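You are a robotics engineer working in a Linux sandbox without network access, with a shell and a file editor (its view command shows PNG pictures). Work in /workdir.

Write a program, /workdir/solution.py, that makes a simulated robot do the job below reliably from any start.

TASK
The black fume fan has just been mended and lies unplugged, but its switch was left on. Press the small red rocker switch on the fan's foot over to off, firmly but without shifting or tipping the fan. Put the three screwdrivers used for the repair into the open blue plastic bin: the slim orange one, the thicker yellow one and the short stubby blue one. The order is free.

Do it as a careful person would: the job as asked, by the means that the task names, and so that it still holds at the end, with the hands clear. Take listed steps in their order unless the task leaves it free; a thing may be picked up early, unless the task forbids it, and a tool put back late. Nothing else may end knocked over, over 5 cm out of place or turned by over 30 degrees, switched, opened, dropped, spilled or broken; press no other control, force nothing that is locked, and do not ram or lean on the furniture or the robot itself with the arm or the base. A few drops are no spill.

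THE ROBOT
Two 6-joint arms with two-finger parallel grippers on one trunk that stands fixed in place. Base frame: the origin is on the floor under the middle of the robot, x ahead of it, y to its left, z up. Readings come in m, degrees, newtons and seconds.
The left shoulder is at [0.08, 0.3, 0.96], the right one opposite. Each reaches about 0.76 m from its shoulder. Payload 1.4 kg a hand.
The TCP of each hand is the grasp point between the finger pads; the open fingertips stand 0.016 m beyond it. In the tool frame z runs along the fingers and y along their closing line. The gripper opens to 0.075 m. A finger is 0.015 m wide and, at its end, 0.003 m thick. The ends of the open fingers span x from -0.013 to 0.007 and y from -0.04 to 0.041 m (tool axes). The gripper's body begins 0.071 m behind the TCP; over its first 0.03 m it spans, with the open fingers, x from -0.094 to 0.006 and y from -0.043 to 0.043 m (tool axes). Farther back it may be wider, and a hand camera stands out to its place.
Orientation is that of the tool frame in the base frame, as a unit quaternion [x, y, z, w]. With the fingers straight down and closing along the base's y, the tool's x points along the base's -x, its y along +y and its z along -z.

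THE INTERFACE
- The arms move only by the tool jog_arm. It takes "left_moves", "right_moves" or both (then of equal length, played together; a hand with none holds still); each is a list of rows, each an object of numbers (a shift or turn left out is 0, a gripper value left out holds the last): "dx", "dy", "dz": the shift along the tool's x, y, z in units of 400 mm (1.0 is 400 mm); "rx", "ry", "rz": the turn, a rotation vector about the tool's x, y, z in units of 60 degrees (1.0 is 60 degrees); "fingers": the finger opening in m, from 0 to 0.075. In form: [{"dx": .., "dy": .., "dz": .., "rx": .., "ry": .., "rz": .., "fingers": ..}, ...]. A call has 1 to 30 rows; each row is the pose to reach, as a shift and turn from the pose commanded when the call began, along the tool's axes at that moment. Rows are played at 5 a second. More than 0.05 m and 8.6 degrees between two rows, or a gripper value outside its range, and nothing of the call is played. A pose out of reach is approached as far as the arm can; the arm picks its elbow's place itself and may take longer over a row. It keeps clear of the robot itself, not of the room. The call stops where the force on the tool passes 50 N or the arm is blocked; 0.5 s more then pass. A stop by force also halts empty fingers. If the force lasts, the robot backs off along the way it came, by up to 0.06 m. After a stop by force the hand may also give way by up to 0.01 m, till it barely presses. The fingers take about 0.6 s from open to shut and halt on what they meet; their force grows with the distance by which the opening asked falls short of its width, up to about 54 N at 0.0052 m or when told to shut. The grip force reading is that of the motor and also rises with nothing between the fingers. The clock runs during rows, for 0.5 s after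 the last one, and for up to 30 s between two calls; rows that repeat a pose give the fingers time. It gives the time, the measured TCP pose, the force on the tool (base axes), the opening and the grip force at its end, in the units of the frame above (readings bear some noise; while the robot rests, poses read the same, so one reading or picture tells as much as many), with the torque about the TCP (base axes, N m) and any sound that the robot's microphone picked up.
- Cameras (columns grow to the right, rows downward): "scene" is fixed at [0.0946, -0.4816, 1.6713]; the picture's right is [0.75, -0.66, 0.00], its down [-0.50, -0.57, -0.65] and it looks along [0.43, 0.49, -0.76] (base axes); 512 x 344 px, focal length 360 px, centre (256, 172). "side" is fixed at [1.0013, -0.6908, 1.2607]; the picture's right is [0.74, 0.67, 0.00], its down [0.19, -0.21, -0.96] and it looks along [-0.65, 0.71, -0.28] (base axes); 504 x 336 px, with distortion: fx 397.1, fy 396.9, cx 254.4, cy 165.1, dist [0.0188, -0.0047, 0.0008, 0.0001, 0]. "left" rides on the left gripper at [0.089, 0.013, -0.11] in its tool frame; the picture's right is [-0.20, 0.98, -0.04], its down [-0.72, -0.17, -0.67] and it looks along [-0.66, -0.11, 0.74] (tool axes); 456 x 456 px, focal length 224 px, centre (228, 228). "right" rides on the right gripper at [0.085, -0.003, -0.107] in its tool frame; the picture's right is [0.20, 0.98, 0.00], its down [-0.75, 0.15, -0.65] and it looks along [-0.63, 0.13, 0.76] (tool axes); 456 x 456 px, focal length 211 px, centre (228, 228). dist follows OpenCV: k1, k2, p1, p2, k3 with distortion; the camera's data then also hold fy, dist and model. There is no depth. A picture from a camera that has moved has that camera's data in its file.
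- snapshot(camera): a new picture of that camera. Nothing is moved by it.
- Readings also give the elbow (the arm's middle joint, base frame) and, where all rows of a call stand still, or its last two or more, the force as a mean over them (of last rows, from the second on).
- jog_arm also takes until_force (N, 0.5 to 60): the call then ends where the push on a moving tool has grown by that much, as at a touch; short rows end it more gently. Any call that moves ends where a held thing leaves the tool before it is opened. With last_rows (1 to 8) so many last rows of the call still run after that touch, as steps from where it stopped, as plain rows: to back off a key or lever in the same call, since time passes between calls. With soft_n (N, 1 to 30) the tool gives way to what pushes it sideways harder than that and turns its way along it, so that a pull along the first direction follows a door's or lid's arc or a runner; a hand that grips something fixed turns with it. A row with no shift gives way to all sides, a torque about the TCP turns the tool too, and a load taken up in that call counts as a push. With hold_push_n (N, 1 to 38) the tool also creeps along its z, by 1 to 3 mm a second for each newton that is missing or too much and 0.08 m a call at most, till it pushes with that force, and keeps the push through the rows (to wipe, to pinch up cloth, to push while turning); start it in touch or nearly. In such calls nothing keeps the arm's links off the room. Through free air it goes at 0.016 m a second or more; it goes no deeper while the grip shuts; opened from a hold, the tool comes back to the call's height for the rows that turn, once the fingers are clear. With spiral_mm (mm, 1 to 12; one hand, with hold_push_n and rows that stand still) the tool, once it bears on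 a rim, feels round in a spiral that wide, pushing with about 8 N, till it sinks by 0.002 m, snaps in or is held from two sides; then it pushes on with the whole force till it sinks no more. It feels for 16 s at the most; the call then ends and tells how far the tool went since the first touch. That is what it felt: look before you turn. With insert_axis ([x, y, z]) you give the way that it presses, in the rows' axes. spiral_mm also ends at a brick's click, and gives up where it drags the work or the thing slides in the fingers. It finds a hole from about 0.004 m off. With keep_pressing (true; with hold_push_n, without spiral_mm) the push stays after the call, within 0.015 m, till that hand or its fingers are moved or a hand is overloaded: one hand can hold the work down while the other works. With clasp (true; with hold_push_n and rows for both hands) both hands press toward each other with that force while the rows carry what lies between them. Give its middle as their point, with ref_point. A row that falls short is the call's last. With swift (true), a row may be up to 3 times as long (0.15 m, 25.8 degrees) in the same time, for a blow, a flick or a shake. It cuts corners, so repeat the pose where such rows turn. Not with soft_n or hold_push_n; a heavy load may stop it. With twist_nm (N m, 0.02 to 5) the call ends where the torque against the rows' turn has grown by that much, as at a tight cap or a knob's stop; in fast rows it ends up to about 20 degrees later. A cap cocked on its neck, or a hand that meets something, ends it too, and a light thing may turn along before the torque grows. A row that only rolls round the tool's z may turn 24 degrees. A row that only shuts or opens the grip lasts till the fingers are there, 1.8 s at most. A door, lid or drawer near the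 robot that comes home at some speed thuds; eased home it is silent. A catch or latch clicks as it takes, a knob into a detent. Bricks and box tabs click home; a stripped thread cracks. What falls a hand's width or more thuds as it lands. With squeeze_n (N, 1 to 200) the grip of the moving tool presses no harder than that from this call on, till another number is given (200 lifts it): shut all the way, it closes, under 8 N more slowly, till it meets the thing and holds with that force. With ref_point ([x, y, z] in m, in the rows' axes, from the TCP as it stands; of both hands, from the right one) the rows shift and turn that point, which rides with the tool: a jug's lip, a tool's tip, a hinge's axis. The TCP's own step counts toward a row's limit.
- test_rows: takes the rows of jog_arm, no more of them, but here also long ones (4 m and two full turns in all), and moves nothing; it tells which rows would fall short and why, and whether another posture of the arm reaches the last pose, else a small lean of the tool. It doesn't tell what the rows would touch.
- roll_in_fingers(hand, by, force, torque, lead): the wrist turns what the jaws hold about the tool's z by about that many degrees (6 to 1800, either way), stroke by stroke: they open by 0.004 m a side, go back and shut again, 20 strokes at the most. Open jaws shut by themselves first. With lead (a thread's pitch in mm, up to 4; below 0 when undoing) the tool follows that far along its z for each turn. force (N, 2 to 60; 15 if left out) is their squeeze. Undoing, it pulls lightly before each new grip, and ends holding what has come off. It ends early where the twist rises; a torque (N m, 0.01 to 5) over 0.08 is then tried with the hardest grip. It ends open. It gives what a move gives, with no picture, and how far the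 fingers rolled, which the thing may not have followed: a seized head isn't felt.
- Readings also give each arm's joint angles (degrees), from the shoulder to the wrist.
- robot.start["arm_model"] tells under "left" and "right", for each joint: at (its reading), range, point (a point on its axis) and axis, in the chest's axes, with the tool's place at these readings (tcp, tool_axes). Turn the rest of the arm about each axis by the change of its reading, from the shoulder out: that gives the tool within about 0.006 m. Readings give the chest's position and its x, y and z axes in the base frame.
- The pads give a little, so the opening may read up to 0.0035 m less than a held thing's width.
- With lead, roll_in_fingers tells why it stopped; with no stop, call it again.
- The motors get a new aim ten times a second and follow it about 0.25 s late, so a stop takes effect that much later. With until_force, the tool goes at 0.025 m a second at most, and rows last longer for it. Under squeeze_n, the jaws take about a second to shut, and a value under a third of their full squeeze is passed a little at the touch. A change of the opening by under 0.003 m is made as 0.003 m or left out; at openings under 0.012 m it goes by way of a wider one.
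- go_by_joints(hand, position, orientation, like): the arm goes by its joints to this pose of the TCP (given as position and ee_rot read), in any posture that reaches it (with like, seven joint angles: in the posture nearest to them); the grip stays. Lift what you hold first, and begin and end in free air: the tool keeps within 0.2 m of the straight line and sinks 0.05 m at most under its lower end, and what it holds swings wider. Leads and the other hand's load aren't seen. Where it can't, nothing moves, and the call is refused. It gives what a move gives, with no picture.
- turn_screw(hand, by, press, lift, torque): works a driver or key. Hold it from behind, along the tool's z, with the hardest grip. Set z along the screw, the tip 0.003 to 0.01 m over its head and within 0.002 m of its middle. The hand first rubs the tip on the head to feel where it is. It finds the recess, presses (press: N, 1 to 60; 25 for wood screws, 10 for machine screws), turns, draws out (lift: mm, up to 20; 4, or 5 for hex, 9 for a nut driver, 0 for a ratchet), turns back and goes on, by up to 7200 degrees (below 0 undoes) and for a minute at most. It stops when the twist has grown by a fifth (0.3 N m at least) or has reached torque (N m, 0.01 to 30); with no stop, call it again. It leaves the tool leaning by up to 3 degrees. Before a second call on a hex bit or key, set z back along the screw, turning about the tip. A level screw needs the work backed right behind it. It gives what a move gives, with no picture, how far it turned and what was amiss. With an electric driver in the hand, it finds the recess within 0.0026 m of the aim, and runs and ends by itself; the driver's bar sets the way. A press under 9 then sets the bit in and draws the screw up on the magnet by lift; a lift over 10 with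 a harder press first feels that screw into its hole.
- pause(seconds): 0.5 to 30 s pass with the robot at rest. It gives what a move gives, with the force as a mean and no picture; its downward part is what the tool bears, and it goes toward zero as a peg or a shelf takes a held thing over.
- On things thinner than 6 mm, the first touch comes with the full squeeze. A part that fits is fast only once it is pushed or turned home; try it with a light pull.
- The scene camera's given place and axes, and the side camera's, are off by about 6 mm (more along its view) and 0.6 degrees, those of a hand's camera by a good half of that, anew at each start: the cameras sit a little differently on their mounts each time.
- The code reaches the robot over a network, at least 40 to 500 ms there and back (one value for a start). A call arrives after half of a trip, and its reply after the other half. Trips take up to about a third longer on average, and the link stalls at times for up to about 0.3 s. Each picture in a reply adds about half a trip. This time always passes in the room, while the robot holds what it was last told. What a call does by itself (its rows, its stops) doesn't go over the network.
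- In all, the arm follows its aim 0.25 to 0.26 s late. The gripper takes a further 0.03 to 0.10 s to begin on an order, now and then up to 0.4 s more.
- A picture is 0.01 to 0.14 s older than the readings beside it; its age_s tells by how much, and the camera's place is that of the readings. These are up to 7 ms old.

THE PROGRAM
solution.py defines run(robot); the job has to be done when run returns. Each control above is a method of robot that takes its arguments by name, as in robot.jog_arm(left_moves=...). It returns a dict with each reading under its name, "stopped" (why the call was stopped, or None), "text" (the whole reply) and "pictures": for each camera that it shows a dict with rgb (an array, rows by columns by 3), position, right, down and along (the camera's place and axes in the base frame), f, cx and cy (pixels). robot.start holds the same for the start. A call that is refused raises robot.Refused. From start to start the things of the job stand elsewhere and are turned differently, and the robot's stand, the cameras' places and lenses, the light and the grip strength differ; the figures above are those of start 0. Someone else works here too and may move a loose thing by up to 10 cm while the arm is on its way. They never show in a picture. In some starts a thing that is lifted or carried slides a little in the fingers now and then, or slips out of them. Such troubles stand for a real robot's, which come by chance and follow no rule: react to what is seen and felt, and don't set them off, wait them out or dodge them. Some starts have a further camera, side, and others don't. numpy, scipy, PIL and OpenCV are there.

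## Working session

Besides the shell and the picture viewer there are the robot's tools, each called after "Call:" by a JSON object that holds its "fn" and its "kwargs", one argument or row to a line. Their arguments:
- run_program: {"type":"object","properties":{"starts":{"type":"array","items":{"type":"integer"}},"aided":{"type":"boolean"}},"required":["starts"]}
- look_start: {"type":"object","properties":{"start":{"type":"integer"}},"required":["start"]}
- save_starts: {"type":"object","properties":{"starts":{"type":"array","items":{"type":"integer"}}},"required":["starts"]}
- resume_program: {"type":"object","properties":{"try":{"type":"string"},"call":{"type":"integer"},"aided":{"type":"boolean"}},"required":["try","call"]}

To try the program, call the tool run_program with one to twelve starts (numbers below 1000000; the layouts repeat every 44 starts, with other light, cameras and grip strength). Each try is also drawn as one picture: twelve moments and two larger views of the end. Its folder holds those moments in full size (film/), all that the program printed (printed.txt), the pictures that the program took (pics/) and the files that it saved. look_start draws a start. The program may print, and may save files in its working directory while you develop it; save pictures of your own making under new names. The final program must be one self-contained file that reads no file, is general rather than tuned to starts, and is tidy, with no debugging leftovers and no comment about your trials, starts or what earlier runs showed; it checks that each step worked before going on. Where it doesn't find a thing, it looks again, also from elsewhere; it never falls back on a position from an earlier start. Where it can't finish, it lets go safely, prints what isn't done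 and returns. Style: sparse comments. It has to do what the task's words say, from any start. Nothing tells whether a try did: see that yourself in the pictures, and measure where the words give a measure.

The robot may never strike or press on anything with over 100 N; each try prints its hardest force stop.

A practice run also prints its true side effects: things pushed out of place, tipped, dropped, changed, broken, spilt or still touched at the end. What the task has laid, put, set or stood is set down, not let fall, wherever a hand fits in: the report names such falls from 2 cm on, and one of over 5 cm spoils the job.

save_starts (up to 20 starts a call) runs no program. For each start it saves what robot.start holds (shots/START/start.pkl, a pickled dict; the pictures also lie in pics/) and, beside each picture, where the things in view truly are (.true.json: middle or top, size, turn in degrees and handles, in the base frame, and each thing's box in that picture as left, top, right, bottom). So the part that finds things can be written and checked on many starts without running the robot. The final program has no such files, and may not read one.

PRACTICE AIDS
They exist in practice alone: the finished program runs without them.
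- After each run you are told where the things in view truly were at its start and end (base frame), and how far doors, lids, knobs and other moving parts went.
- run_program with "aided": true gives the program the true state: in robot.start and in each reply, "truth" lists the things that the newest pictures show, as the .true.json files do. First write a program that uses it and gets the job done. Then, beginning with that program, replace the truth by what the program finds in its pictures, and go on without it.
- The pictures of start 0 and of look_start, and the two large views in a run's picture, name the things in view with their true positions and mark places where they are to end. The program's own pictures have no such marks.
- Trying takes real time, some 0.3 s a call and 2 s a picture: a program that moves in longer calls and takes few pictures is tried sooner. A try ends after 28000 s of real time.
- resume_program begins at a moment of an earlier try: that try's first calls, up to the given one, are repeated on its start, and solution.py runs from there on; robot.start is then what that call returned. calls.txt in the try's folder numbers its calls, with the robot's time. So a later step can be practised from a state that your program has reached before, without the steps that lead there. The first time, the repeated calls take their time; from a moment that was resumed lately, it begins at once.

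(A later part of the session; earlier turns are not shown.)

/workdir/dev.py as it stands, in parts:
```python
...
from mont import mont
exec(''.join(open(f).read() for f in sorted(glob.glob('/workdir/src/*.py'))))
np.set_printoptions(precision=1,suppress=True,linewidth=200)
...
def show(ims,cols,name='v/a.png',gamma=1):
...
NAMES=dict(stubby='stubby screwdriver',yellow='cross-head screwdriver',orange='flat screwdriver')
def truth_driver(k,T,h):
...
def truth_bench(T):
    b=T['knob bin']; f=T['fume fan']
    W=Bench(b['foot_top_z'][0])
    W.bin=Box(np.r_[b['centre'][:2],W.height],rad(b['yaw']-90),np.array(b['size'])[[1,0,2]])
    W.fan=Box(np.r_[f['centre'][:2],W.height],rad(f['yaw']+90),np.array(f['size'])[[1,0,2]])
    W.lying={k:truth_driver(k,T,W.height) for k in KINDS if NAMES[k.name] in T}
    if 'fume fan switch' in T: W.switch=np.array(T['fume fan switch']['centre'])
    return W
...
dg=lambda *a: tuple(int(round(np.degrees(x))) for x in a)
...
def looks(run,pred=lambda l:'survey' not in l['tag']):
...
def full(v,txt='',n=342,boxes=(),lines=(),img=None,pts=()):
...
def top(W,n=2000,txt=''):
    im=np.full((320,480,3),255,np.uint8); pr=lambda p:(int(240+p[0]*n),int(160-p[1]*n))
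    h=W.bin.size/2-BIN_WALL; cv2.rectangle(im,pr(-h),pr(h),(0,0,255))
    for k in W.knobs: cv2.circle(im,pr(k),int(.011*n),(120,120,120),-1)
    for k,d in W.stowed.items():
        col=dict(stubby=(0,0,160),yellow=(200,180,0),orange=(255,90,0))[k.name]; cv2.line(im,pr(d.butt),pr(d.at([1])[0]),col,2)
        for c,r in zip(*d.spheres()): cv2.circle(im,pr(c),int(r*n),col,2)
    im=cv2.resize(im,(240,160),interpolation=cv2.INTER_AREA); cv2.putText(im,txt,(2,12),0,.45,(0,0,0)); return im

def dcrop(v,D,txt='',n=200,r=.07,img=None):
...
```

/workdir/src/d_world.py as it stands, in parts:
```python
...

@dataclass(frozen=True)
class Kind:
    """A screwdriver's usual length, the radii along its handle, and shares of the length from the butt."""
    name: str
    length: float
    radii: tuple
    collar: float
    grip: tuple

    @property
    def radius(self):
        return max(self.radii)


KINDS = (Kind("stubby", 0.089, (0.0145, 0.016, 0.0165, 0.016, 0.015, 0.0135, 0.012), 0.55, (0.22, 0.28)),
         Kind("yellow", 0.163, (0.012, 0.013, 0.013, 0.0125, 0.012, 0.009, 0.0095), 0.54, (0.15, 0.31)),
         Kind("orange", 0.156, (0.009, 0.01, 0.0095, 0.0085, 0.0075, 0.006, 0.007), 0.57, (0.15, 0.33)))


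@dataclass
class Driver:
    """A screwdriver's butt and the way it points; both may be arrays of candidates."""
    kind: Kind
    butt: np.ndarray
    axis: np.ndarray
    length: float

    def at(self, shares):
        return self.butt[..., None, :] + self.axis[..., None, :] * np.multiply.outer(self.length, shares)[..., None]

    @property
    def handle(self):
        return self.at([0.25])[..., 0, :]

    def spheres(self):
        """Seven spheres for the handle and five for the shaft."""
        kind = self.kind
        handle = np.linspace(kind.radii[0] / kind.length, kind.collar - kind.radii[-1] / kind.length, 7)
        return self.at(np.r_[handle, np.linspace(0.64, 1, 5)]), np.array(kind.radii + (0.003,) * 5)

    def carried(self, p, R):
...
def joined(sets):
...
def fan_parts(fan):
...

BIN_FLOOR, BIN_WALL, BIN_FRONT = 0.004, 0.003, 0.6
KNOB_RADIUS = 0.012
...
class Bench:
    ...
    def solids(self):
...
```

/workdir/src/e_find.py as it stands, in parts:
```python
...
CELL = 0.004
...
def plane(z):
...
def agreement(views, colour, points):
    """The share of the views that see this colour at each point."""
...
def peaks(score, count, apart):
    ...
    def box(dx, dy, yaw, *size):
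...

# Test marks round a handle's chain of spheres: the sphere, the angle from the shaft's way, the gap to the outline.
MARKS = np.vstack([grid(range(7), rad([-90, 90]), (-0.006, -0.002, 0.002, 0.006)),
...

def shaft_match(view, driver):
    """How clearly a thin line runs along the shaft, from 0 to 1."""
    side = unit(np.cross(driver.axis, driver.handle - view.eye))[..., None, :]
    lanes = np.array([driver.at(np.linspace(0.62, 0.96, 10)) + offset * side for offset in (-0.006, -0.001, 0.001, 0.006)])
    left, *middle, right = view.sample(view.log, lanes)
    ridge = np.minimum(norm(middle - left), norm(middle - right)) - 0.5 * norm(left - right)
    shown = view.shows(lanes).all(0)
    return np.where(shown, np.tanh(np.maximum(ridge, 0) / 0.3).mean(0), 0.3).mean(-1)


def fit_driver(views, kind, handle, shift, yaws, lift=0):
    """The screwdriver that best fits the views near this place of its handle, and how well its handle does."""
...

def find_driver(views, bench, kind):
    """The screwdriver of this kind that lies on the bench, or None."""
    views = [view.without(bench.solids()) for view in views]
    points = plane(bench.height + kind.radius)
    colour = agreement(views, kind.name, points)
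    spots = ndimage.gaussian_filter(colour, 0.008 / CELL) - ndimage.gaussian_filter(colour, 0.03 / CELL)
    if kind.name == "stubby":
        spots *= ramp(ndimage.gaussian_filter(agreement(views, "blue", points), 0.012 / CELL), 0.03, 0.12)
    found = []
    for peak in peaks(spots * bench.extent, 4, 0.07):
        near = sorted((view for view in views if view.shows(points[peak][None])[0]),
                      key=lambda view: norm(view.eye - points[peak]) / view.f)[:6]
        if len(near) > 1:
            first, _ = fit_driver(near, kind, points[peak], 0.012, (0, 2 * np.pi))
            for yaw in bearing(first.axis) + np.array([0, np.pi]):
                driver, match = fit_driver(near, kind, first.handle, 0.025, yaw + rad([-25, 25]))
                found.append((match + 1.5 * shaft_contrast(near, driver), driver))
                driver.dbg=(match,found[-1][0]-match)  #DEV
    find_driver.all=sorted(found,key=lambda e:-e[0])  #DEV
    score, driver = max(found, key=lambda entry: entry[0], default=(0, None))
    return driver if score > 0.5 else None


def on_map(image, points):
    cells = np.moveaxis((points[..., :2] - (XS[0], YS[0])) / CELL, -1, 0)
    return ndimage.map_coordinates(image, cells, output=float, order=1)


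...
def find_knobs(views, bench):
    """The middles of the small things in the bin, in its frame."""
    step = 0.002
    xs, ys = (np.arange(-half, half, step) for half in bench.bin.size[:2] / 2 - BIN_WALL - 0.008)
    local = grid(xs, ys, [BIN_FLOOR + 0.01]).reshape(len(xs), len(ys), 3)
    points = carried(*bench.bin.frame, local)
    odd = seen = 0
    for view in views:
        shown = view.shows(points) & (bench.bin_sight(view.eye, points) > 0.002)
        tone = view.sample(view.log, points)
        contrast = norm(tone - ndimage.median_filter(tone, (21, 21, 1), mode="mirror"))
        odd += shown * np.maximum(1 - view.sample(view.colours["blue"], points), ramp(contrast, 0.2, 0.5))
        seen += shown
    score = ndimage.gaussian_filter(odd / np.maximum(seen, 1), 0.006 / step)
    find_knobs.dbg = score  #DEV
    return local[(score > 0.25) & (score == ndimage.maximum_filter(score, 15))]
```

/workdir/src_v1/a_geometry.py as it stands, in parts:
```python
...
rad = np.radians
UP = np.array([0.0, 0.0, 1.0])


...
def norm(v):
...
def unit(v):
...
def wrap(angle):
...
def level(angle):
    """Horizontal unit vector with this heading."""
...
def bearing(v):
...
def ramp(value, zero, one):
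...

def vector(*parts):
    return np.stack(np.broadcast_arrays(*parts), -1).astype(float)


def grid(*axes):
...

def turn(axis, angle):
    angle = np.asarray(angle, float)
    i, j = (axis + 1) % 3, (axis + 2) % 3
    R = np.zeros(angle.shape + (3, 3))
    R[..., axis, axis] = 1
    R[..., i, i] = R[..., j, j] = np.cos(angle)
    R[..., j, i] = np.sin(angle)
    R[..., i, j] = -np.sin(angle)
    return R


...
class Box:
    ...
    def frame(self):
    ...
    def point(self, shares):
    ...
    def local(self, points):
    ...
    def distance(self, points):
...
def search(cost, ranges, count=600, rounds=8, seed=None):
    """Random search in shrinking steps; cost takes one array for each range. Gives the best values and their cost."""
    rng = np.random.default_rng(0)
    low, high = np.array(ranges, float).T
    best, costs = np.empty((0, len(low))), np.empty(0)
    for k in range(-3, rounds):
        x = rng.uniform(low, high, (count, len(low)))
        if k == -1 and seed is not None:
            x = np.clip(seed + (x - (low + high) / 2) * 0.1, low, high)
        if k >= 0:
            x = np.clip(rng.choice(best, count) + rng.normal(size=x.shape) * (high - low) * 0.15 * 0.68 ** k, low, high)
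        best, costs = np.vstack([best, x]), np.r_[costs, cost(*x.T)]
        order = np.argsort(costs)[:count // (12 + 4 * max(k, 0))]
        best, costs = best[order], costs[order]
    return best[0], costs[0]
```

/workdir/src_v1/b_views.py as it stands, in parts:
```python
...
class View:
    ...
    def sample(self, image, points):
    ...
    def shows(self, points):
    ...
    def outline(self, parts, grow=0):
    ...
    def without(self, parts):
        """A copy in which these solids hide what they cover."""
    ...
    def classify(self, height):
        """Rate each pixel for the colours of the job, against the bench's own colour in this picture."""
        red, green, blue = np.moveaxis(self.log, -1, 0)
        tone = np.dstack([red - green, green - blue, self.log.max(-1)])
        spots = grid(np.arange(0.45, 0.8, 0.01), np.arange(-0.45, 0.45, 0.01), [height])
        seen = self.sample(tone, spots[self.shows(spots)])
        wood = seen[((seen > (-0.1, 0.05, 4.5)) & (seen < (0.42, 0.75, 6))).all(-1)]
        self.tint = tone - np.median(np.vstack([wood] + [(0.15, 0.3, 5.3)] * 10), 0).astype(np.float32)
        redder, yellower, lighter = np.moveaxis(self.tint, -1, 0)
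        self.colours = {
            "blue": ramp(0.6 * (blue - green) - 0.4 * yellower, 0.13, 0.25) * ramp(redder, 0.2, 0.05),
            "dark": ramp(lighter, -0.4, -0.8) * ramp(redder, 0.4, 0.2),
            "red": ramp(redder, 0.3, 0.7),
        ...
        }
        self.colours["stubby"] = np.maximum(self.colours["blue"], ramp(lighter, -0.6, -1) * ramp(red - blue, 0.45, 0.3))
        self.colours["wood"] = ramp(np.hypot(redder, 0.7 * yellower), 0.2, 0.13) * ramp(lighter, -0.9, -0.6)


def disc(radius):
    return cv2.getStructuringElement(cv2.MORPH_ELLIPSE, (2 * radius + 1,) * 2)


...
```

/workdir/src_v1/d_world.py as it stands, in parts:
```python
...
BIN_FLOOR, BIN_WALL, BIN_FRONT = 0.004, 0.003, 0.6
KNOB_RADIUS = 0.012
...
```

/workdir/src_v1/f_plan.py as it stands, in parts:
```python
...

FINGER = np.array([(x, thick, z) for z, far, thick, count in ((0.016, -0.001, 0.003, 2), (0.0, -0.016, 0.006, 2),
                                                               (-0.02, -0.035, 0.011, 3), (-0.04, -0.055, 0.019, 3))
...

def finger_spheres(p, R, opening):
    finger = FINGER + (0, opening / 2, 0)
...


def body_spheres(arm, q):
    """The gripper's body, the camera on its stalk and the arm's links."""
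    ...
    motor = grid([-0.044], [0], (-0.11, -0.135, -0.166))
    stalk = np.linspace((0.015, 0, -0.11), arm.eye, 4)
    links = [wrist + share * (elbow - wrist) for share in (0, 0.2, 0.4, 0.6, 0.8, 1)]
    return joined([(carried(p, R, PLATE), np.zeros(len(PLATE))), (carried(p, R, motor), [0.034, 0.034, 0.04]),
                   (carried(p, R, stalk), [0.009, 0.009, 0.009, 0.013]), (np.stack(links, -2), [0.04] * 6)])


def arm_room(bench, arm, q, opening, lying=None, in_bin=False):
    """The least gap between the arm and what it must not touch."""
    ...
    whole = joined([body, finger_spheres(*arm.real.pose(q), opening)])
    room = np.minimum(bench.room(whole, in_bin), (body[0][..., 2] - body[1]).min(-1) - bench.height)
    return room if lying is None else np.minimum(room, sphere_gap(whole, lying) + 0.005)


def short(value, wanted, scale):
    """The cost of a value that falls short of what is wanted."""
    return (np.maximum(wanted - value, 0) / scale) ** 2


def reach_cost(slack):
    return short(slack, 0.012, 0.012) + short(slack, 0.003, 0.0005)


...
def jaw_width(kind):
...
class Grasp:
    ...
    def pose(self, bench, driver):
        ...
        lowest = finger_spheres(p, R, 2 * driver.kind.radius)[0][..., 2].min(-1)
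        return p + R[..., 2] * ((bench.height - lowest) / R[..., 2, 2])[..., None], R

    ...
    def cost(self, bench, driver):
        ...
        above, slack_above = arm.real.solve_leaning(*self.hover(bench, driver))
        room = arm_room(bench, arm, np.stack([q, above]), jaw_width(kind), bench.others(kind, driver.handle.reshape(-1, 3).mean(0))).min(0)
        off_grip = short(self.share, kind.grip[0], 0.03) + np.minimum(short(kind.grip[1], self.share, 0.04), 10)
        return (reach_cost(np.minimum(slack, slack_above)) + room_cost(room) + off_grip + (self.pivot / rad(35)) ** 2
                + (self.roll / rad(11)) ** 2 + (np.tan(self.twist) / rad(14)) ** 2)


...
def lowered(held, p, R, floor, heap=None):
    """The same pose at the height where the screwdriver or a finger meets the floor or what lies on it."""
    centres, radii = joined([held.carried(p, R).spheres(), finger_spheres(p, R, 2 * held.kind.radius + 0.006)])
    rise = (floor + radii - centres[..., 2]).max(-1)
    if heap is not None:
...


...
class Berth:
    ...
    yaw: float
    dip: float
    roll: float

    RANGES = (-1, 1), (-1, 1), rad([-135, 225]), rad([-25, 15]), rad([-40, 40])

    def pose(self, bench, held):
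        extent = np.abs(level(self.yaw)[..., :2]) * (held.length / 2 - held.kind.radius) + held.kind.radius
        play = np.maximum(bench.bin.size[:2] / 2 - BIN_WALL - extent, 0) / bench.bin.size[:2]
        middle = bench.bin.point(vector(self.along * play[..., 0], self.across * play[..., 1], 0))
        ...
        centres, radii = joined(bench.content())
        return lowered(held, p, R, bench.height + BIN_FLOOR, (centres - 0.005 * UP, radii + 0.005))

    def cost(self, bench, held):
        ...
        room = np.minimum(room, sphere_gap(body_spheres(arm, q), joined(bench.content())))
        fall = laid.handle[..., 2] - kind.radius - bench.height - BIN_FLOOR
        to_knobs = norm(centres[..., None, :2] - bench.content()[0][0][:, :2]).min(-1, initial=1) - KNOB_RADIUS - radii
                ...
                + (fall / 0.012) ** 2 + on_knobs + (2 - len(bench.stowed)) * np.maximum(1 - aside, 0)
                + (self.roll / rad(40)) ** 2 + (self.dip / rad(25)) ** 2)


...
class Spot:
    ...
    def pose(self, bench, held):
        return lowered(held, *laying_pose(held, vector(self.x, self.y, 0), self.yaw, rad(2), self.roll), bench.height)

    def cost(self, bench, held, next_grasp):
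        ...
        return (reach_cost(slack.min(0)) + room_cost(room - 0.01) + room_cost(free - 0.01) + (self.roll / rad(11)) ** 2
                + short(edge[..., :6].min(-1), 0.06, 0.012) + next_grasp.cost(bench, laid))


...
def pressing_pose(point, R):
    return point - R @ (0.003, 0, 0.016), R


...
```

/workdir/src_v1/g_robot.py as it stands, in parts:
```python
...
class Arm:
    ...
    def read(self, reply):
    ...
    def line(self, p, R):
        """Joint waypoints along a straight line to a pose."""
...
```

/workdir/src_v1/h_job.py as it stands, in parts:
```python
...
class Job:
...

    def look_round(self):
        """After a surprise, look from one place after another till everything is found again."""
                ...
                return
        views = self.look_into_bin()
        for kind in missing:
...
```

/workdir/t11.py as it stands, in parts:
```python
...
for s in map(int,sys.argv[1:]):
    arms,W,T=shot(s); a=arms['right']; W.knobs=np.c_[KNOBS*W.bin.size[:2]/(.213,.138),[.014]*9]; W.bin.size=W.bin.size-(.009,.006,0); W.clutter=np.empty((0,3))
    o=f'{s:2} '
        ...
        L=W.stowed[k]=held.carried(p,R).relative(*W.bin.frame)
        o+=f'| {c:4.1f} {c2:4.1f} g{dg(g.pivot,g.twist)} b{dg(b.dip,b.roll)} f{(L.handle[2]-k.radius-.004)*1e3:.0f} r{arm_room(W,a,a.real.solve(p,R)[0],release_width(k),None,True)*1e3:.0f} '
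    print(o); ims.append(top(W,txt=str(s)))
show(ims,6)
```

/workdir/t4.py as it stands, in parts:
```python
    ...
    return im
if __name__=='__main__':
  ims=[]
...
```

View /workdir/v/a.png

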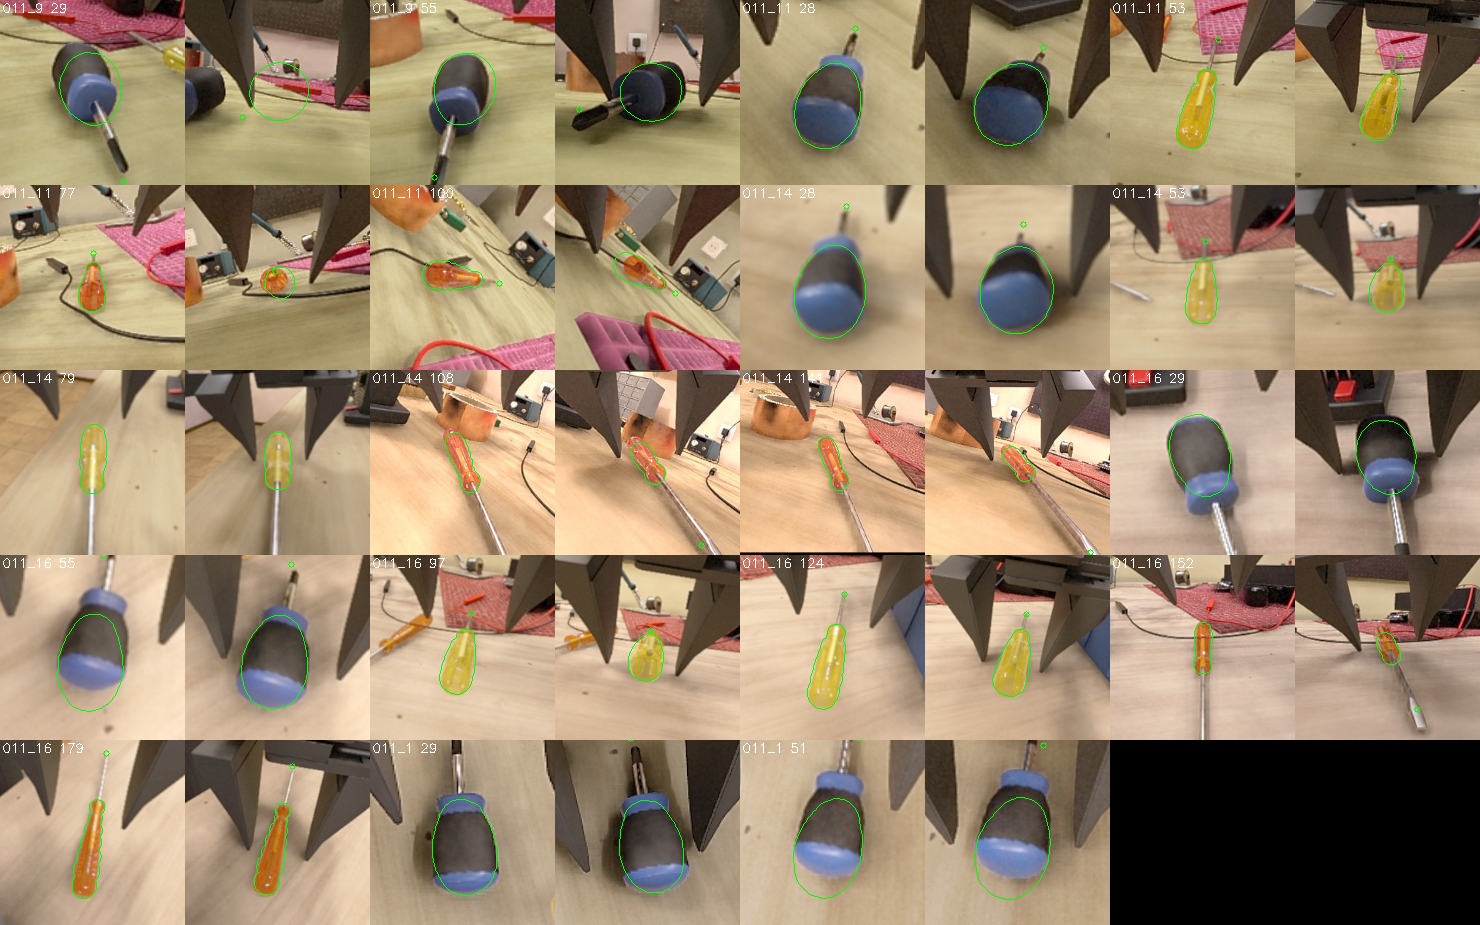

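```bash
cd /workdir && export OMP_NUM_THREADS=1 && python - <<'E'
s=open('src/e_find.py').read()
a=s.index('# Test marks'); b=s.index('def shaft_match')
s=s[:a]+'''# Test marks round a handle's outline: the slice, the angle from the shaft's way, and the gap to the outline.
MARKS = np.vstack([grid(range(7), rad([-90, 90]), (-0.006, -0.002, 0.002, 0.006)),
                   grid([0], rad([145, 180, 215]), (-0.008, -0.003, 0.003, 0.01)),
                   grid([6], rad([-35, 35]), (-0.003, 0.003, 0.01))])


def handle_match(views, driver):
    """How much better the handle's outline holds its colour than the ground around it does, from -1 to 1."""
    kind, axis = driver.kind, driver.axis[..., None, :]
    radii, (own, angle, gap) = np.array(kind.radii), MARKS.T
    own, ends = own.astype(int), 0.007 / kind.length
    centres = driver.at(np.linspace(ends, kind.collar - ends, 7))

    def stretched(v, factor):  # along the axis, so that the handle's slices become spheres
        return v + (factor - 1) * axis * (v * axis).sum(-1, keepdims=True)

    held = seen = wanted = 0
    for view in views:
        sight = stretched(centres - view.eye, radii[0] / 0.007)
        rays, depths = unit(sight), norm(sight)
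        side = unit(np.cross(rays, axis))
        outward = np.cos(angle)[:, None] * np.cross(side, rays)[..., own, :] + np.sin(angle)[:, None] * side[..., own, :]
        marks = sight[..., own, :] + outward * (radii[own] + gap)[:, None]
        apart = np.sqrt(np.abs(2 - 2 * unit(marks) @ np.swapaxes(rays, -1, -2))) * depths[..., None, :] - radii
        useful = (gap < 0) | (apart.min(-1) > 0.5 * gap)
        points = view.eye + stretched(marks, 0.007 / radii[0])
        shown = useful & view.shows(points)
        held, seen, wanted = held + shown * view.sample(view.colours[kind.name], points), seen + shown, wanted | useful
    colour = held / np.maximum(seen, 1)
    within, around = (colour[..., part].sum(-1) / np.maximum((seen[..., part] > 0).sum(-1), 0.7 * wanted[..., part].sum(-1))
                      for part in (gap < 0, gap > 0))
    return within - around


'''+s[b:]
a=s.index('def find_driver'); b=s.index('def on_map')
s=s[:a]+'''def driver_candidates(views, bench, kind):
    """What looks like a screwdriver of this kind on the bench, each with a score."""
    views = [view.without(bench.solids()) for view in views]
    points = plane(bench.height + kind.radius)
    colour = agreement(views, kind.name, points)
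    spots = ndimage.gaussian_filter(colour, 0.008 / CELL) - ndimage.gaussian_filter(colour, 0.03 / CELL)
    if kind.name == "stubby":
        spots *= ramp(ndimage.gaussian_filter(agreement(views, "blue", points), 0.012 / CELL), 0.03, 0.12)
    found = []
    for peak in peaks(spots * bench.extent, 5, 0.06):
        near = sorted((view for view in views if view.shows(points[peak][None])[0]),
                      key=lambda view: norm(view.eye - points[peak]) / view.f)[:5]
        if len(near) > 1:
            first, _ = fit_driver(near, kind, points[peak], 0.012, (0, 2 * np.pi))
            for yaw in bearing(first.axis) + np.array([0, np.pi]):
                driver, match = fit_driver(near, kind, first.handle, 0.025, yaw + rad([-25, 25]), 0.005)
                found.append((likeness(near, driver), driver))
                driver.dbg = (match, *likeness.dbg)  #DEV
    return found


def likeness(views, driver):
    """How well handle and shaft fit when each picture may be off by a little, from 0 to 1."""
    shifts = grid(*[np.linspace(-0.006, 0.006, 7)] * 2, rad([-3, 0, 3]))
    axes = level(bearing(driver.axis) + shifts[:, 2])
    tried = Driver(driver.kind, driver.handle + shifts * (1, 1, 0) - axes * driver.length / 4, axes, driver.length)
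    likeness.dbg = np.mean([(h[(h + .3 * s).argmax()], s[(h + .3 * s).argmax()]) for h, s in ((handle_match([v], tried), shaft_match(v, tried)) for v in views)], 0)  #DEV
    return np.mean([(0.7 * handle_match([view], tried) + 0.3 * shaft_match(view, tried)).max() for view in views])


'''+s[b:]
open('src/e_find.py','w').write(s)
s=open('src/d_world.py').read()
s=s.replace('(0.0145, 0.016, 0.0165, 0.016, 0.015, 0.0135, 0.012), 0.55','(0.0165, 0.0165, 0.0165, 0.0155, 0.014, 0.012, 0.0125), 0.58')
s=s.replace('(0.009, 0.01, 0.0095, 0.0085, 0.0075, 0.006, 0.007)','(0.0085, 0.0095, 0.009, 0.008, 0.007, 0.0055, 0.007)').replace('(0.012, 0.013, 0.013, 0.0125, 0.012, 0.009, 0.0095)','(0.011, 0.013, 0.013, 0.0125, 0.0115, 0.009, 0.0095)')
open('src/d_world.py','w').write(s)
E
cat > t18.py <<'E'
from dev import *
def sets(run):
    L=looks(run,lambda l:True); S=[l for l in L if 'survey' in l['tag']]; B=next(l['bench'] for l in L if l['bench'])
    for l in S: l['view'].classify(B.height)
    yield S,B
    fixed={l['view'].name:l['view'] for l in S if not l['view'].arm}
    R=[l for l in L if 'look_round' in l['tag'] and 'into_bin' not in l['tag']]; G=[]
    for l in R:
        v=l['view']
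        if not v.arm: v.eye,v.axes=fixed[v.name].eye,fixed[v.name].axes
        if G and L.index(l)==L.index(G[-1][-1])+1: G[-1].append(l)
        else: G.append([l])
    for g in G[:4 if run[-1] in '94' else 1]: yield g,g[0]['bench']
if __name__=='__main__':
  for run in sys.argv[1:]:
    for S,B in sets(run.replace('_','_start')):
        T={}; [T.update(l['T']) for l in S]; o=f"{run} {S[0]['n']:3}"; t0=time.time()
        for k in KINDS:
            if NAMES[k.name] not in T or T[NAMES[k.name]]['centre'][2]>B.height+.05: continue
            t=truth_driver(k,T,B.height); C=sorted(driver_candidates([l['view'] for l in S],B,k),key=lambda e:-e[0])
            good=[c for c in C if norm(c[1].handle-t.handle)<.035]; bad=[c for c in C if norm(c[1].handle-t.handle)>=.035]
            f=lambda c:f"{c[0]*100:.0f}{(np.array(c[1].dbg)*100).astype(int)}"
            o+=f" | {k.name[0]} "+(f"{f(good[0])} {norm((good[0][1].handle-t.handle)[:2])*1e3:.0f}mm {dg(wrap(bearing(good[0][1].axis)-bearing(t.axis)))[0]}" if good else 'MISS')+(' / '+f(bad[0]) if bad else '')
        print(o,round(time.time()-t0),flush=True)
E
sed -i 's/L.index(l)==L.index(G\[-1\]\[-1\])+1/[id(x) for x in L].index(id(l))==[id(x) for x in L].index(id(G[-1][-1]))+1/' t18.py
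(python t18.py 011_9 011_11 011_1 010_0 010_3 > o1.txt &  python t18.py 011_14 011_16 011_10 010_12 > o2.txt; wait); cat o1.txt o2.txt
```

```text
011_9   2 | s 66[63 63 73] 8mm 0 / 43[43 46 34] | y 78[85 84 61] 6mm -1 / 21[14 15 35] | o 85[95 94 62] 10mm -1 / 35[33 35 32] 13
011_9  41 | s 54[41 50 61] 7mm 12 / 40[49 51 13] | y 75[63 81 59] 5mm 0 / 19[ 6  9 42] | o 80[69 89 56] 6mm -2 / 35[35 41 19] 12
011_9  69 | s 52[51 57 40] 10mm 8 / 40[45 47 20] | y 72[66 80 52] 7mm 1 / 25[19 23 28] | o 77[70 88 49] 8mm -1 / 35[25 31 43] 13
011_9  94 | s 53[59 56 45] 8mm 10 / 38[42 47 15] | y 74[70 82 53] 6mm 1 / 17[ 4  5 43] | o 77[74 90 47] 9mm -1 / 36[34 43 20] 15
011_9 121 | s 66[64 69 57] 9mm 2 / 40[45 47 22] | y 74[68 81 56] 6mm 1 / 16[ 7  7 35] | o 73[71 90 33] 7mm -2 / 35[34 41 19] 14
011_11   2 | s 56[54 55 56] 10mm 0 | y 63[68 72 39] 17mm -3 / 35[20 21 66] | o 59[66 69 33] 18mm 1 / 40[30 31 59] 12
011_11  88 | s MISS / 22[35 16 34] | y MISS / 28[19 25 35] | o 67[42 69 60] 35mm -4 / 36[33 41 24] 12
011_1   2 | s 62[68 69 46] 7mm 4 | y 81[84 89 60] 8mm 1 / 37[30 32 46] | o 75[86 90 39] 6mm 2 / 39[34 36 44] 13
011_1  72 | y 64[67 74 38] 7mm 0 / 35[28 30 45] | o 59[58 76 20] 7mm 1 / 34[30 31 39] 9
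010_0   2 | s 76[83 84 57] 7mm 4 / 48[51 49 45] | y 76[73 80 64] 8mm -1 / 37[25 27 59] | o 83[89 93 57] 8mm 1 / 32[35 40 11] 16
010_0  31 | s 68[72 80 38] 9mm -1 / 47[48 48 43] | y 69[65 74 57] 12mm 1 / 33[38 34 29] | o 69[68 84 33] 11mm 1 / 34[34 38 23] 12
010_3   2 | s 51[54 56 39] 5mm 0 / 44[41 44 42] | y 70[66 71 65] 6mm 1 / 27[13 14 56] | o 75[85 87 46] 4mm 1 / 44[33 41 49] 14
010_3 120 | s MISS / 51[45 46 61] | y MISS / 28[17 17 52] | o 81[87 91 55] 5mm -2 / 42[40 48 27] 11
011_14   2 | s 65[63 64 66] 2mm 5 / 47[44 47 46] | y 78[73 84 63] 4mm -1 / 41[26 28 69] | o 69[80 80 41] 1mm -2 / 39[39 45 25] 13
011_14 119 | s MISS / 33[25 32 35] | y MISS / 30[23 23 44] | o 70[69 79 48] 2mm -1 / 39[38 45 23] 13
011_14 154 | s MISS / 46[38 47 41] | y MISS / 25[14 16 45] | o 70[66 84 35] 1mm 1 / 36[34 39 26] 10
011_14 167 | s MISS / 45[46 52 27] | y MISS / 25[13 15 48] | o 69[67 83 35] 1mm 1 / 36[36 40 26] 12
011_14 180 | s MISS / 46[56 48 39] | y MISS / 29[33 28 29] | o 71[65 84 41] 1mm 0 / 39[24 23 73] 13
011_16   2 | s 73[75 74 69] 3mm -2 | y 78[92 92 43] 8mm 0 / 48[46 46 51] | o 73[84 83 49] 2mm 1 / 41[49 46 29] 12
011_16  73 | y 71[78 81 45] 8mm 1 / 37[37 39 30] | o 62[62 66 52] 1mm 4 / 41[39 45 29] 9
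011_10   2 | s 55[66 66 26] 4mm -5 / 42[44 51 19] | y 71[76 76 58] 5mm -1 / 39[40 42 33] | o 78[88 88 53] 1mm -2 / 48[46 46 52] 14
011_10  32 | s 60[58 63 52] 3mm -2 / 36[32 39 27] | y 72[77 80 51] 5mm 1 / 31[21 23 48] | o 71[72 84 38] 2mm -1 / 36[26 29 53] 12
010_12   2 | s 68[75 76 48] 4mm 3 | y 74[77 82 54] 5mm 0 / 46[42 44 48] | o 64[72 75 36] 9mm 3 / 39[38 42 29] 13
010_12  54 | s 59[61 59 58] 3mm -3 / 51[39 57 34] | y 72[74 79 53] 9mm 2 / 47[28 39 64] | o 65[69 80 29] 4mm 0 / 45[47 53 25] 12
```

```bash
cd /workdir && export OMP_NUM_THREADS=1 && cat > t19.py <<'E'
from t18 import *
ims=[]; k=KN['stubby']
for run in ('010_start3','011_start11','011_start9','010_start12'):
    S,B=next(sets(run)); T={}; [T.update(l['T']) for l in S]; V=[l['view'] for l in S]; t=truth_driver(k,T,B.height)
    C=sorted(driver_candidates(V,B,k),key=lambda e:-e[0]); d=C[0][1]
    near=lambda d:sorted((v for v in V if v.shows(d.handle[None])[0]),key=lambda v:norm(v.eye-d.handle)/v.f)
    for v in near(d)[:3]: ims+=[dcrop(v,[d],run[-7:],150),dcrop(v,[d],'',150,img=v.colours['stubby'])]
    l=looks(run,lambda l:l['tag'].endswith('pick'))[0]; v=l['view']; d,_=fit_driver([v],k,d.handle,.025,bearing(d.axis)+rad([-30,30]))
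    ims+=[dcrop(v,[d],'',150),dcrop(v,[d],'',150,img=v.colours['stubby'])]
    bad=[c[1] for c in C if norm(c[1].handle-t.handle)>=.035]+[d]; d=bad[0]; v=near(d)[0]; ims+=[dcrop(v,[d],'bad',150),dcrop(v,[d],'',150,img=v.colours['blue'])]
show(ims,10)
E
python t19.py
```

```text
(no output)
```

View /workdir/v/a.png

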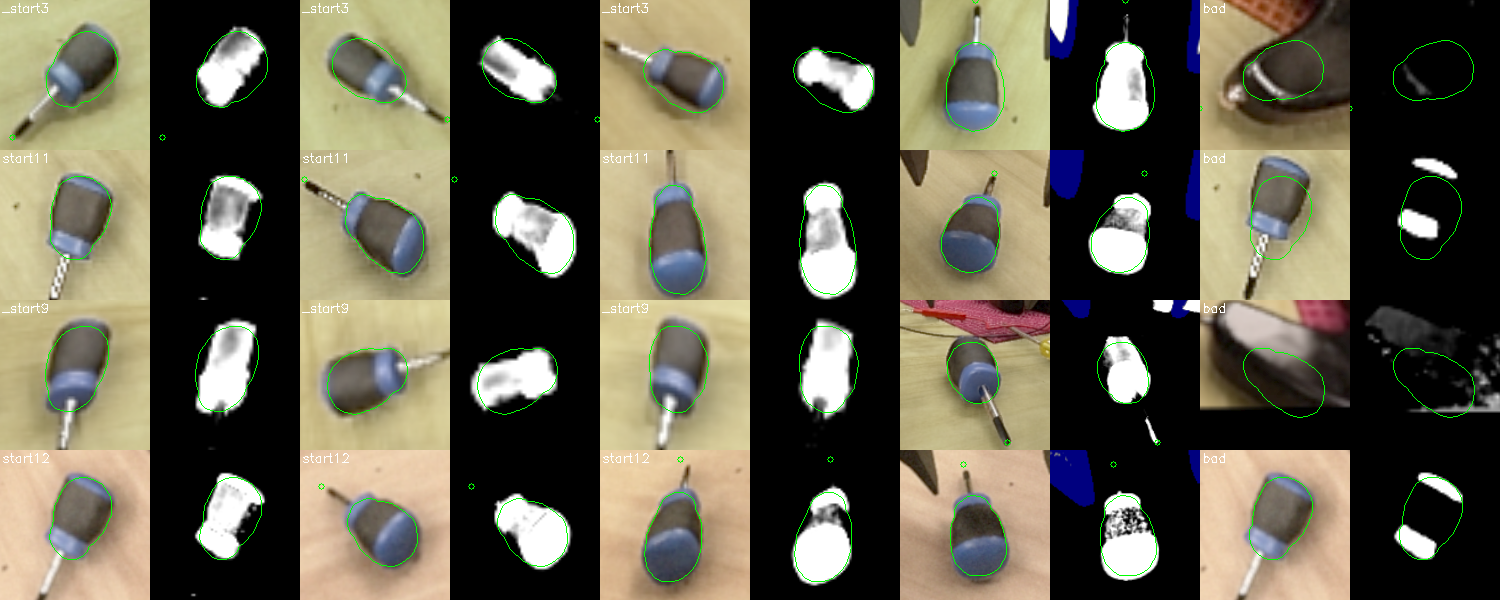

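```bash
cd /workdir && export OMP_NUM_THREADS=1 && cat > t20.py <<'E'
from t18 import *
k=KN['stubby']; I=[];O=[]
for run in sorted(glob.glob('runs/01[01]_*')):
    run=run[5:]; S,B=next(sets(run)); T={}; [T.update(l['T']) for l in S]; V=[l['view'] for l in S]; t=truth_driver(k,T,B.height)
    for v in sorted((v for v in V if v.shows(t.handle[None])[0]),key=lambda v:norm(v.eye-t.handle)/v.f)[:3]+[looks(run,lambda l:l['tag'].endswith('pick'))[0]['view']]:
        v.colours['stubby']=np.maximum(v.colours['blue'],ramp(v.tint[...,2],-.6,-1))
        d,m=fit_driver([v],k,t.handle,.02,bearing(t.axis)+rad([-8,8]))
        if m<.6: continue
        side=unit(np.cross(d.axis,d.handle-v.eye)); P=d.at(np.linspace(.2,.33,6))
        I+=[v.sample(v.tint,P+o*side) for o in np.linspace(-.012,.012,7)]
        O+=[v.sample(v.tint,P+o*side)[v.shows(P+o*side)] for o in(-.024,-.0195,.0195,.024)]
im=np.full((450,600,3),255,np.uint8); pr=lambda x,y:(int(400+x*350),int(50-y*150))
for x in np.arange(-1,.6,.2): cv2.line(im,pr(x,.3),pr(x,-3),(220,)*3); cv2.putText(im,f'{x:.1f}',pr(x,.2),0,.4,(0,0,0))
for y in np.arange(-2.5,.1,.5): cv2.line(im,pr(-1.2,y),pr(.6,y),(220,)*3); cv2.putText(im,f'{y:.1f}',pr(-1.13,y),0,.4,(0,0,0))
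for A,c in((I,(255,0,0)),(O,(0,0,255))):
    for r,y,l in np.vstack(A): cv2.circle(im,pr(r+y,l),1,c,-1)
show([im],1)
E
python t20.py
```

```text
(no output)
```

View /workdir/v/a.png

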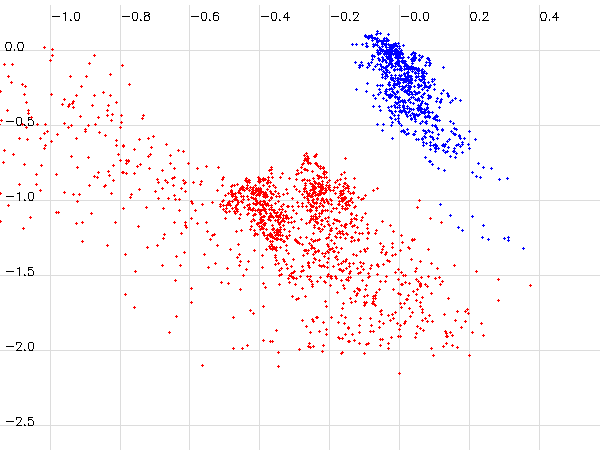

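```bash
cd /workdir && export OMP_NUM_THREADS=1 && cat > ed.py <<'E'
def sub(f,*pairs):
    p='/workdir/src/'+f+'.py'; s=open(p).read()
    for a,b in zip(pairs[::2],pairs[1::2]):
        assert s.count(a)==1,(f,s.count(a),a); s=s.replace(a,b)
    open(p,'w').write(s)
def span(f,a,b,new):
    p='/workdir/src/'+f+'.py'; s=open(p).read(); i=s.index(a); j=s.index(b,i) if b else len(s)
    open(p,'w').write(s[:i]+new+s[j:])
E
python - <<'E'
from ed import *
sub('a_geometry','''def turn(axis''','''def wire(corners, spacing=0.017):
    """Points round a closed polygon."""
    corners = np.array(corners, float)
    return np.vstack([np.linspace(a, b, int(norm(b - a) / spacing) + 1, endpoint=False)
                      for a, b in zip(corners, np.roll(corners, -1, 0))])


def turn(axis''',
'''    rng = np.random.default_rng(0)
''','', '''UP = np.array([0.0, 0.0, 1.0])
''','''rng = np.random.default_rng(0)
UP = np.array([0.0, 0.0, 1.0])
''','''def vector(''','''def short(value, wanted, scale):
    """The cost of a value that falls short of what is wanted."""
    return (np.maximum(wanted - value, 0) / scale) ** 2


def vector(''')
span('b_views','''        }
        self.colours["stubby"]''','\n\ndef disc','''            "stubby": ramp(lighter + 1.5 * (redder + yellower), -0.6, -1.05),
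            "wood": ramp(np.hypot(redder, 0.7 * yellower), 0.2, 0.13) * ramp(lighter, -0.9, -0.6),
        }
        self.colours["stubby"] = np.maximum(self.colours["stubby"], self.colours["blue"])
''')
sub('d_world','''        return max(self.radii)
''','''        return max(self.radii)

    def width(self, share):
        return 2 * np.interp(share, np.linspace(0.007 / self.length, self.collar, 7), self.radii, right=SHAFT_RADIUS)
''','(0.003,) * 5','(SHAFT_RADIUS,) * 5','''@dataclass(frozen=True)''','''SHAFT_RADIUS, KNOB_RADIUS = 0.003, 0.012
BIN_FLOOR, BIN_LEDGE, BIN_FRONT = 0.004, 0.005, 0.6


@dataclass(frozen=True)''')
span('d_world','BIN_FLOOR, BIN_WALL',None,'''@dataclass
class Bench:
    """The x axes of bin and fan point to the low front wall and into the grille; the bin's content is in its frame."""
    height: float  # as the cameras see it from above
    bin: Box
    fan: Box
    switch: np.ndarray
    felt: float = None  # the height as the working hand finds it
    wall: float = 0.003
    extent: np.ndarray = None
    bare: np.ndarray = None
    clutter: np.ndarray = None
    knobs: np.ndarray = None
    lying: dict = field(default_factory=dict)
    stowed: dict = field(default_factory=dict)

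    def wall_gaps(self, points):
        """How far points are inside the bin's side walls, its back wall and its front wall."""
        x, y, _ = np.moveaxis(self.bin.local(points), -1, 0)
        length, width, _ = self.bin.size
        return np.array([width / 2 - np.abs(y), length / 2 - BIN_LEDGE + x, length / 2 - x]) - self.wall

    def bin_inside(self, points):
        return self.wall_gaps(points).min(0)

    def bin_sight(self, eye, points):
        """How far the lines from an eye to points in the bin keep inside its rim."""
        share = (self.height + self.bin.size[2] - points[..., 2:]) / (eye - points)[..., 2:]
        return self.bin_inside(points + np.minimum(share, 1) * (eye - points))

    def pit_distance(self, points):
        """The distance to the bin's walls, with all that is outside them taken as solid up to the rim."""
        def edge(*gaps):
            return np.sqrt((np.maximum(gaps, 0) ** 2).sum(0)) + np.minimum(np.max(gaps, 0), 0)

        side, back, front = self.wall_gaps(points)
        above = points[..., 2] - self.height - self.bin.size[2]
        return np.min([edge(side, above, -front - 0.01), edge(back, above),
                       edge(front, above + (1 - BIN_FRONT) * self.bin.size[2])], 0)

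    def solids(self):
        return [box.corners() for box in [self.bin] + fan_parts(self.fan)]

    def room(self, spheres, in_bin=False):
        """The least gap between spheres and the bin or the fan."""
        centres, radii = spheres
        if in_bin:
            return (self.pit_distance(centres) - radii).min(-1)
        return (np.min([box.distance(centres) for box in [self.bin] + fan_parts(self.fan)], 0) - radii).min(-1)

    def others(self, kind, near):
        """Spheres for the other screwdrivers, and for the clutter near a point."""
        clutter = self.clutter[np.argsort(norm(self.clutter - near))[:50]]
        return joined([(clutter, np.full(len(clutter), 0.012))]
                      + [driver.spheres() for other, driver in self.lying.items() if other is not kind])

    def content(self):
        """Spheres for the knobs in the bin, and for the screwdrivers in it."""
        knobs = self.knobs, np.full(len(self.knobs), KNOB_RADIUS)
        return [(carried(*self.bin.frame, centres), radii)
                for centres, radii in (knobs, joined(driver.spheres() for driver in self.stowed.values()))]

    def note(self, driver):
        """Take down where a screwdriver lies; the bench under it counts as bare."""
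        kind = driver.kind
        self.lying[kind] = Driver(kind, vector(*driver.butt[:2], self.felt + kind.radius), level(bearing(driver.axis)),
                                  driver.length)
        under = norm(plane(self.height)[..., None, :] - driver.spheres()[0]).min(-1) < 0.04
        self.bare = self.bare | (under & self.extent)
        return self.lying[kind]
''')
sub('e_find','bench.bin.size[:2] / 2 - BIN_WALL - 0.008','bench.bin.size[:2] / 2 - 0.011')
span('f_plan','FINGER = ','def finger_spheres','''FINGERTIP = np.array([0.003, 0, 0.016])
FINGER = wire([(0.007, 0.003, 0.016), (-0.001, 0.003, 0.016), (-0.028, 0.008, -0.013), (-0.062, 0.022, -0.048),
               (0.007, 0.022, -0.048), (0.007, 0.008, -0.013)])
PLATE = np.vstack([wire(grid((-0.094, 0.006), (-0.044, 0.044), [-0.068])[[0, 1, 3, 2]]),
                   grid((-0.094, 0.006), (-0.044, 0, 0.044), [-0.088])])
HOVER, BIN_HOVER = 0.08, 0.145


''')
sub('f_plan','arm.eye, 4)','arm.eye, 5)','[0.009, 0.009, 0.009, 0.013]','[0.009] * 4 + [0.013]','.min(-1) - bench.height)\n    return room if','.min(-1) - bench.felt)\n    return room if',
'((bench.height - lowest)','((bench.felt - lowest)',
'''        room = arm_room(bench, arm, np.stack([q, above]), jaw_width(kind), bench.others(kind, driver.handle.reshape(-1, 3).mean(0))).min(0)
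''','''        others = bench.others(kind, driver.handle.reshape(-1, 3).mean(0))
        room = arm_room(bench, arm, np.stack([q, above]), jaw_width(kind), others).min(0)
''',
'''0.04), 10)
''','''0.04), 10)
        off_grip += 10 * (np.abs(self.share - kind.collar) * kind.length < 0.015)
''',
'''    dip: float
    roll: float

    RANGES = (-1, 1), (-1, 1), rad([-135, 225]), rad([-25, 15]), rad([-40, 40])''','''    dip: float
    roll: float
    drop: float

    RANGES = (-1, 1), (-1, 1), rad([-135, 225]), rad([-25, 25]), rad([-40, 40]), (-0.02, 0.03)''',
'bench.bin.size[:2] / 2 - BIN_WALL - extent','bench.bin.size[:2] / 2 - bench.wall - extent',
'''        return lowered(held, p, R, bench.height + BIN_FLOOR, (centres''','''        return lowered(held, p, R, bench.felt + BIN_FLOOR + np.maximum(self.drop, 0), (centres''',
'rise = (floor + radii - centres[..., 2]).max(-1)','rise = floor + (radii - centres[..., 2]).max(-1)',
'kind.radius - bench.height - BIN_FLOOR','kind.radius - bench.felt - BIN_FLOOR',
'(self.dip / rad(25)) ** 2)','(self.dip / rad(25)) ** 2 + short(0.008, self.drop, 0.007))',
'rad(2), self.roll), bench.height)','rad(2), self.roll), bench.felt)','edge[..., :6]','edge[..., :7]',
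'return point - R @ (0.003, 0, 0.016), R','return point - R @ FINGERTIP, R')
span('f_plan','def short(','def reach_cost','')
E
sed -i "s/W=Bench(b\['foot_top_z'\]\[0\])/W=Bench(b['foot_top_z'][0],None,None,None); W.felt=W.height/; s/BIN_WALL/W.wall/" dev.py
sed -i "s/b{dg(b.dip,b.roll)}/b{dg(b.dip,b.roll)} d{max(b.drop,0)*1e3:.0f}/; s/{c:4.1f} {c2:4.1f}/{c:.0f} {c2:.0f}/; s/W.bin.size-(.009,.006,0)/W.bin.size-(.007,.005,0)/; s/^show(ims,6)/show(ims,6,f'v\/b{sys.argv[1]}.png')/" t11.py
time (python t11.py 0 1 2 3 4 5 6 7 8 9 10 11 12 13 14 15 > o1.txt & python t11.py 16 17 18 19 20 21 22 23 24 25 26 27 28 29 30 31 > o2.txt; wait); cat o1.txt o2.txt | tr -d '(),'
```

```text
 0 | 4 4 g-3 0 b0 -13 d7 f11 r12 | 8 8 g-2 0 b-4 10 d0 f16 r11 | 12 10 g43 180 b1 6 d0 f23 r13 
 1 | 7 6 g10 0 b16 -17 d8 f17 r11 | 15 15 g-18 0 b-16 13 d0 f23 r17 | 17 17 g-14 0 b9 -1 d0 f35 r8 
 2 | 5 5 g17 0 b13 -13 d0 f14 r13 | 13 11 g-7 0 b-18 8 d7 f20 r9 | 9 8 g-4 0 b-11 10 d0 f24 r16 
 3 | 2 2 g-11 0 b5 -16 d0 f5 r16 | 8 8 g6 0 b5 7 d0 f16 r11 | 5 5 g8 0 b-9 12 d0 f15 r18 
 4 | 2 2 g-5 0 b8 15 d0 f6 r16 | 8 7 g-1 0 b0 -14 d0 f14 r14 | 7 7 g8 0 b-7 -12 d0 f20 r18 
 5 | 5 4 g31 180 b7 8 d0 f3 r11 | 9 8 g44 180 b1 -13 d0 f12 r10 | 7 6 g7 0 b-15 10 d7 f20 r17 
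 6 | 4 3 g23 180 b14 14 d1 f8 r14 | 7 6 g34 180 b-1 -14 d2 f12 r15 | 7 7 g7 0 b-8 10 d6 f23 r18 
 7 | 3 2 g28 180 b12 14 d1 f5 r17 | 6 5 g38 180 b-3 -14 d0 f11 r18 | 6 6 g2 0 b-8 -14 d6 f18 r20 
 8 | 3 3 g-7 0 b14 14 d6 f9 r15 | 12 12 g21 180 b10 10 d6 f18 r16 | 7 7 g16 180 b-11 -12 d4 f21 r19 
 9 | 5 4 g31 180 b10 -18 d0 f10 r13 | 14 13 g17 0 b-8 17 d0 f17 r11 | 14 14 g8 180 b-1 13 d7 f41 r20 
10 | 8 7 g40 180 b10 19 d0 f14 r7 | 25 23 g43 180 b18 10 d0 f46 r9 | 17 17 g3 0 b-25 -36 d8 f31 r9 
11 | 2 2 g-9 0 b3 14 d0 f5 r17 | 10 10 g-8 0 b-13 -2 d7 f21 r8 | 9 9 g18 180 b-12 -10 d0 f19 r13 
12 | 2 2 g-12 0 b7 -15 d1 f6 r17 | 10 10 g1 0 b-8 11 d0 f14 r20 | 10 9 g-23 0 b-7 -6 d2 f25 r8 
13 | 3 3 g-12 0 b9 13 d0 f5 r15 | 7 7 g-17 0 b0 -11 d0 f14 r13 | 7 7 g-11 0 b-7 -11 d0 f20 r17 
14 | 3 3 g-15 0 b-5 13 d0 f5 r15 | 13 13 g5 0 b11 12 d6 f34 r17 | 12 13 g14 180 b2 0 d2 f35 r8 
15 | 2 2 g-2 0 b4 -14 d0 f5 r15 | 6 6 g-11 0 b-8 13 d7 f15 r17 | 5 4 g22 180 b-8 11 d0 f15 r17 
16 | 3 3 g27 180 b14 10 d2 f5 r16 | 6 5 g39 180 b1 -13 d0 f14 r15 | 4 4 g6 0 b-14 10 d0 f14 r19 
17 | 3 3 g-3 0 b5 14 d0 f5 r14 | 10 10 g-5 0 b3 -8 d6 f15 r9 | 7 7 g6 0 b-7 -12 d0 f20 r18 
18 | 3 2 g10 0 b14 12 d1 f7 r17 | 5 5 g-9 0 b-9 -17 d0 f10 r16 | 7 6 g17 180 b-8 -12 d0 f19 r20 
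19 | 2 2 g-3 0 b5 -16 d0 f6 r17 | 6 5 g-23 0 b-1 14 d4 f10 r17 | 5 4 g24 180 b-10 11 d0 f14 r18 
20 | 3 3 g-21 0 b-3 -13 d0 f5 r15 | 11 11 g4 0 b-6 11 d0 f16 r17 | 5 5 g2 0 b3 7 d0 f16 r12 
21 | 4 4 g-2 0 b2 19 d0 f7 r12 | 15 14 g22 0 b13 16 d0 f35 r19 | 13 13 g2 0 b-14 -16 d0 f27 r16 
22 | 3 3 g-20 0 b-5 16 d0 f5 r14 | 7 7 g-21 0 b-18 -18 d0 f10 r15 | 8 8 g21 180 b-8 -10 d9 f22 r17 
23 | 3 3 g1 0 b12 14 d0 f6 r15 | 7 7 g30 180 b-3 -14 d8 f12 r16 | 7 7 g-3 0 b-7 -13 d4 f20 r21 
24 | 3 3 g-9 0 b2 13 d0 f4 r13 | 7 6 g-20 0 b-18 -18 d1 f11 r14 | 8 8 g16 180 b-5 -11 d0 f21 r14 
25 | 3 3 g-12 0 b6 13 d0 f5 r14 | 10 9 g8 0 b7 -14 d0 f20 r14 | 8 8 g16 180 b-6 -12 d0 f20 r16 
26 | 5 4 g37 180 b5 -17 d0 f6 r10 | 7 7 g28 180 b-1 11 d0 f13 r15 | 5 5 g2 0 b-9 11 d4 f16 r16 
27 | 3 3 g-6 0 b8 -15 d0 f7 r13 | 16 15 g28 180 b9 7 d0 f22 r14 | 7 6 g-16 0 b-19 8 d0 f22 r12 
28 | 3 2 g-11 0 b6 -15 d0 f6 r16 | 6 6 g-7 0 b0 12 d7 f13 r14 | 5 4 g26 180 b-9 11 d0 f15 r18 
29 | 4 4 g-11 0 b2 -16 d0 f5 r11 | 13 13 g11 0 b6 6 d0 f25 r8 | 7 7 g26 180 b-8 11 d1 f16 r14 
30 | 3 3 g-2 0 b2 14 d0 f5 r15 | 7 7 g-6 0 b-11 -16 d0 f12 r15 | 7 7 g-2 0 b-7 -12 d0 f20 r20 
31 | 2 2 g-6 0 b4 15 d0 f5 r18 | 5 5 g-14 0 b-10 -15 d0 f7 r17 | 7 7 g18 180 b-7 -12 d7 f20 r18 
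real	1m28.948s
user	2m55.285s
sys	0m0.384s
```

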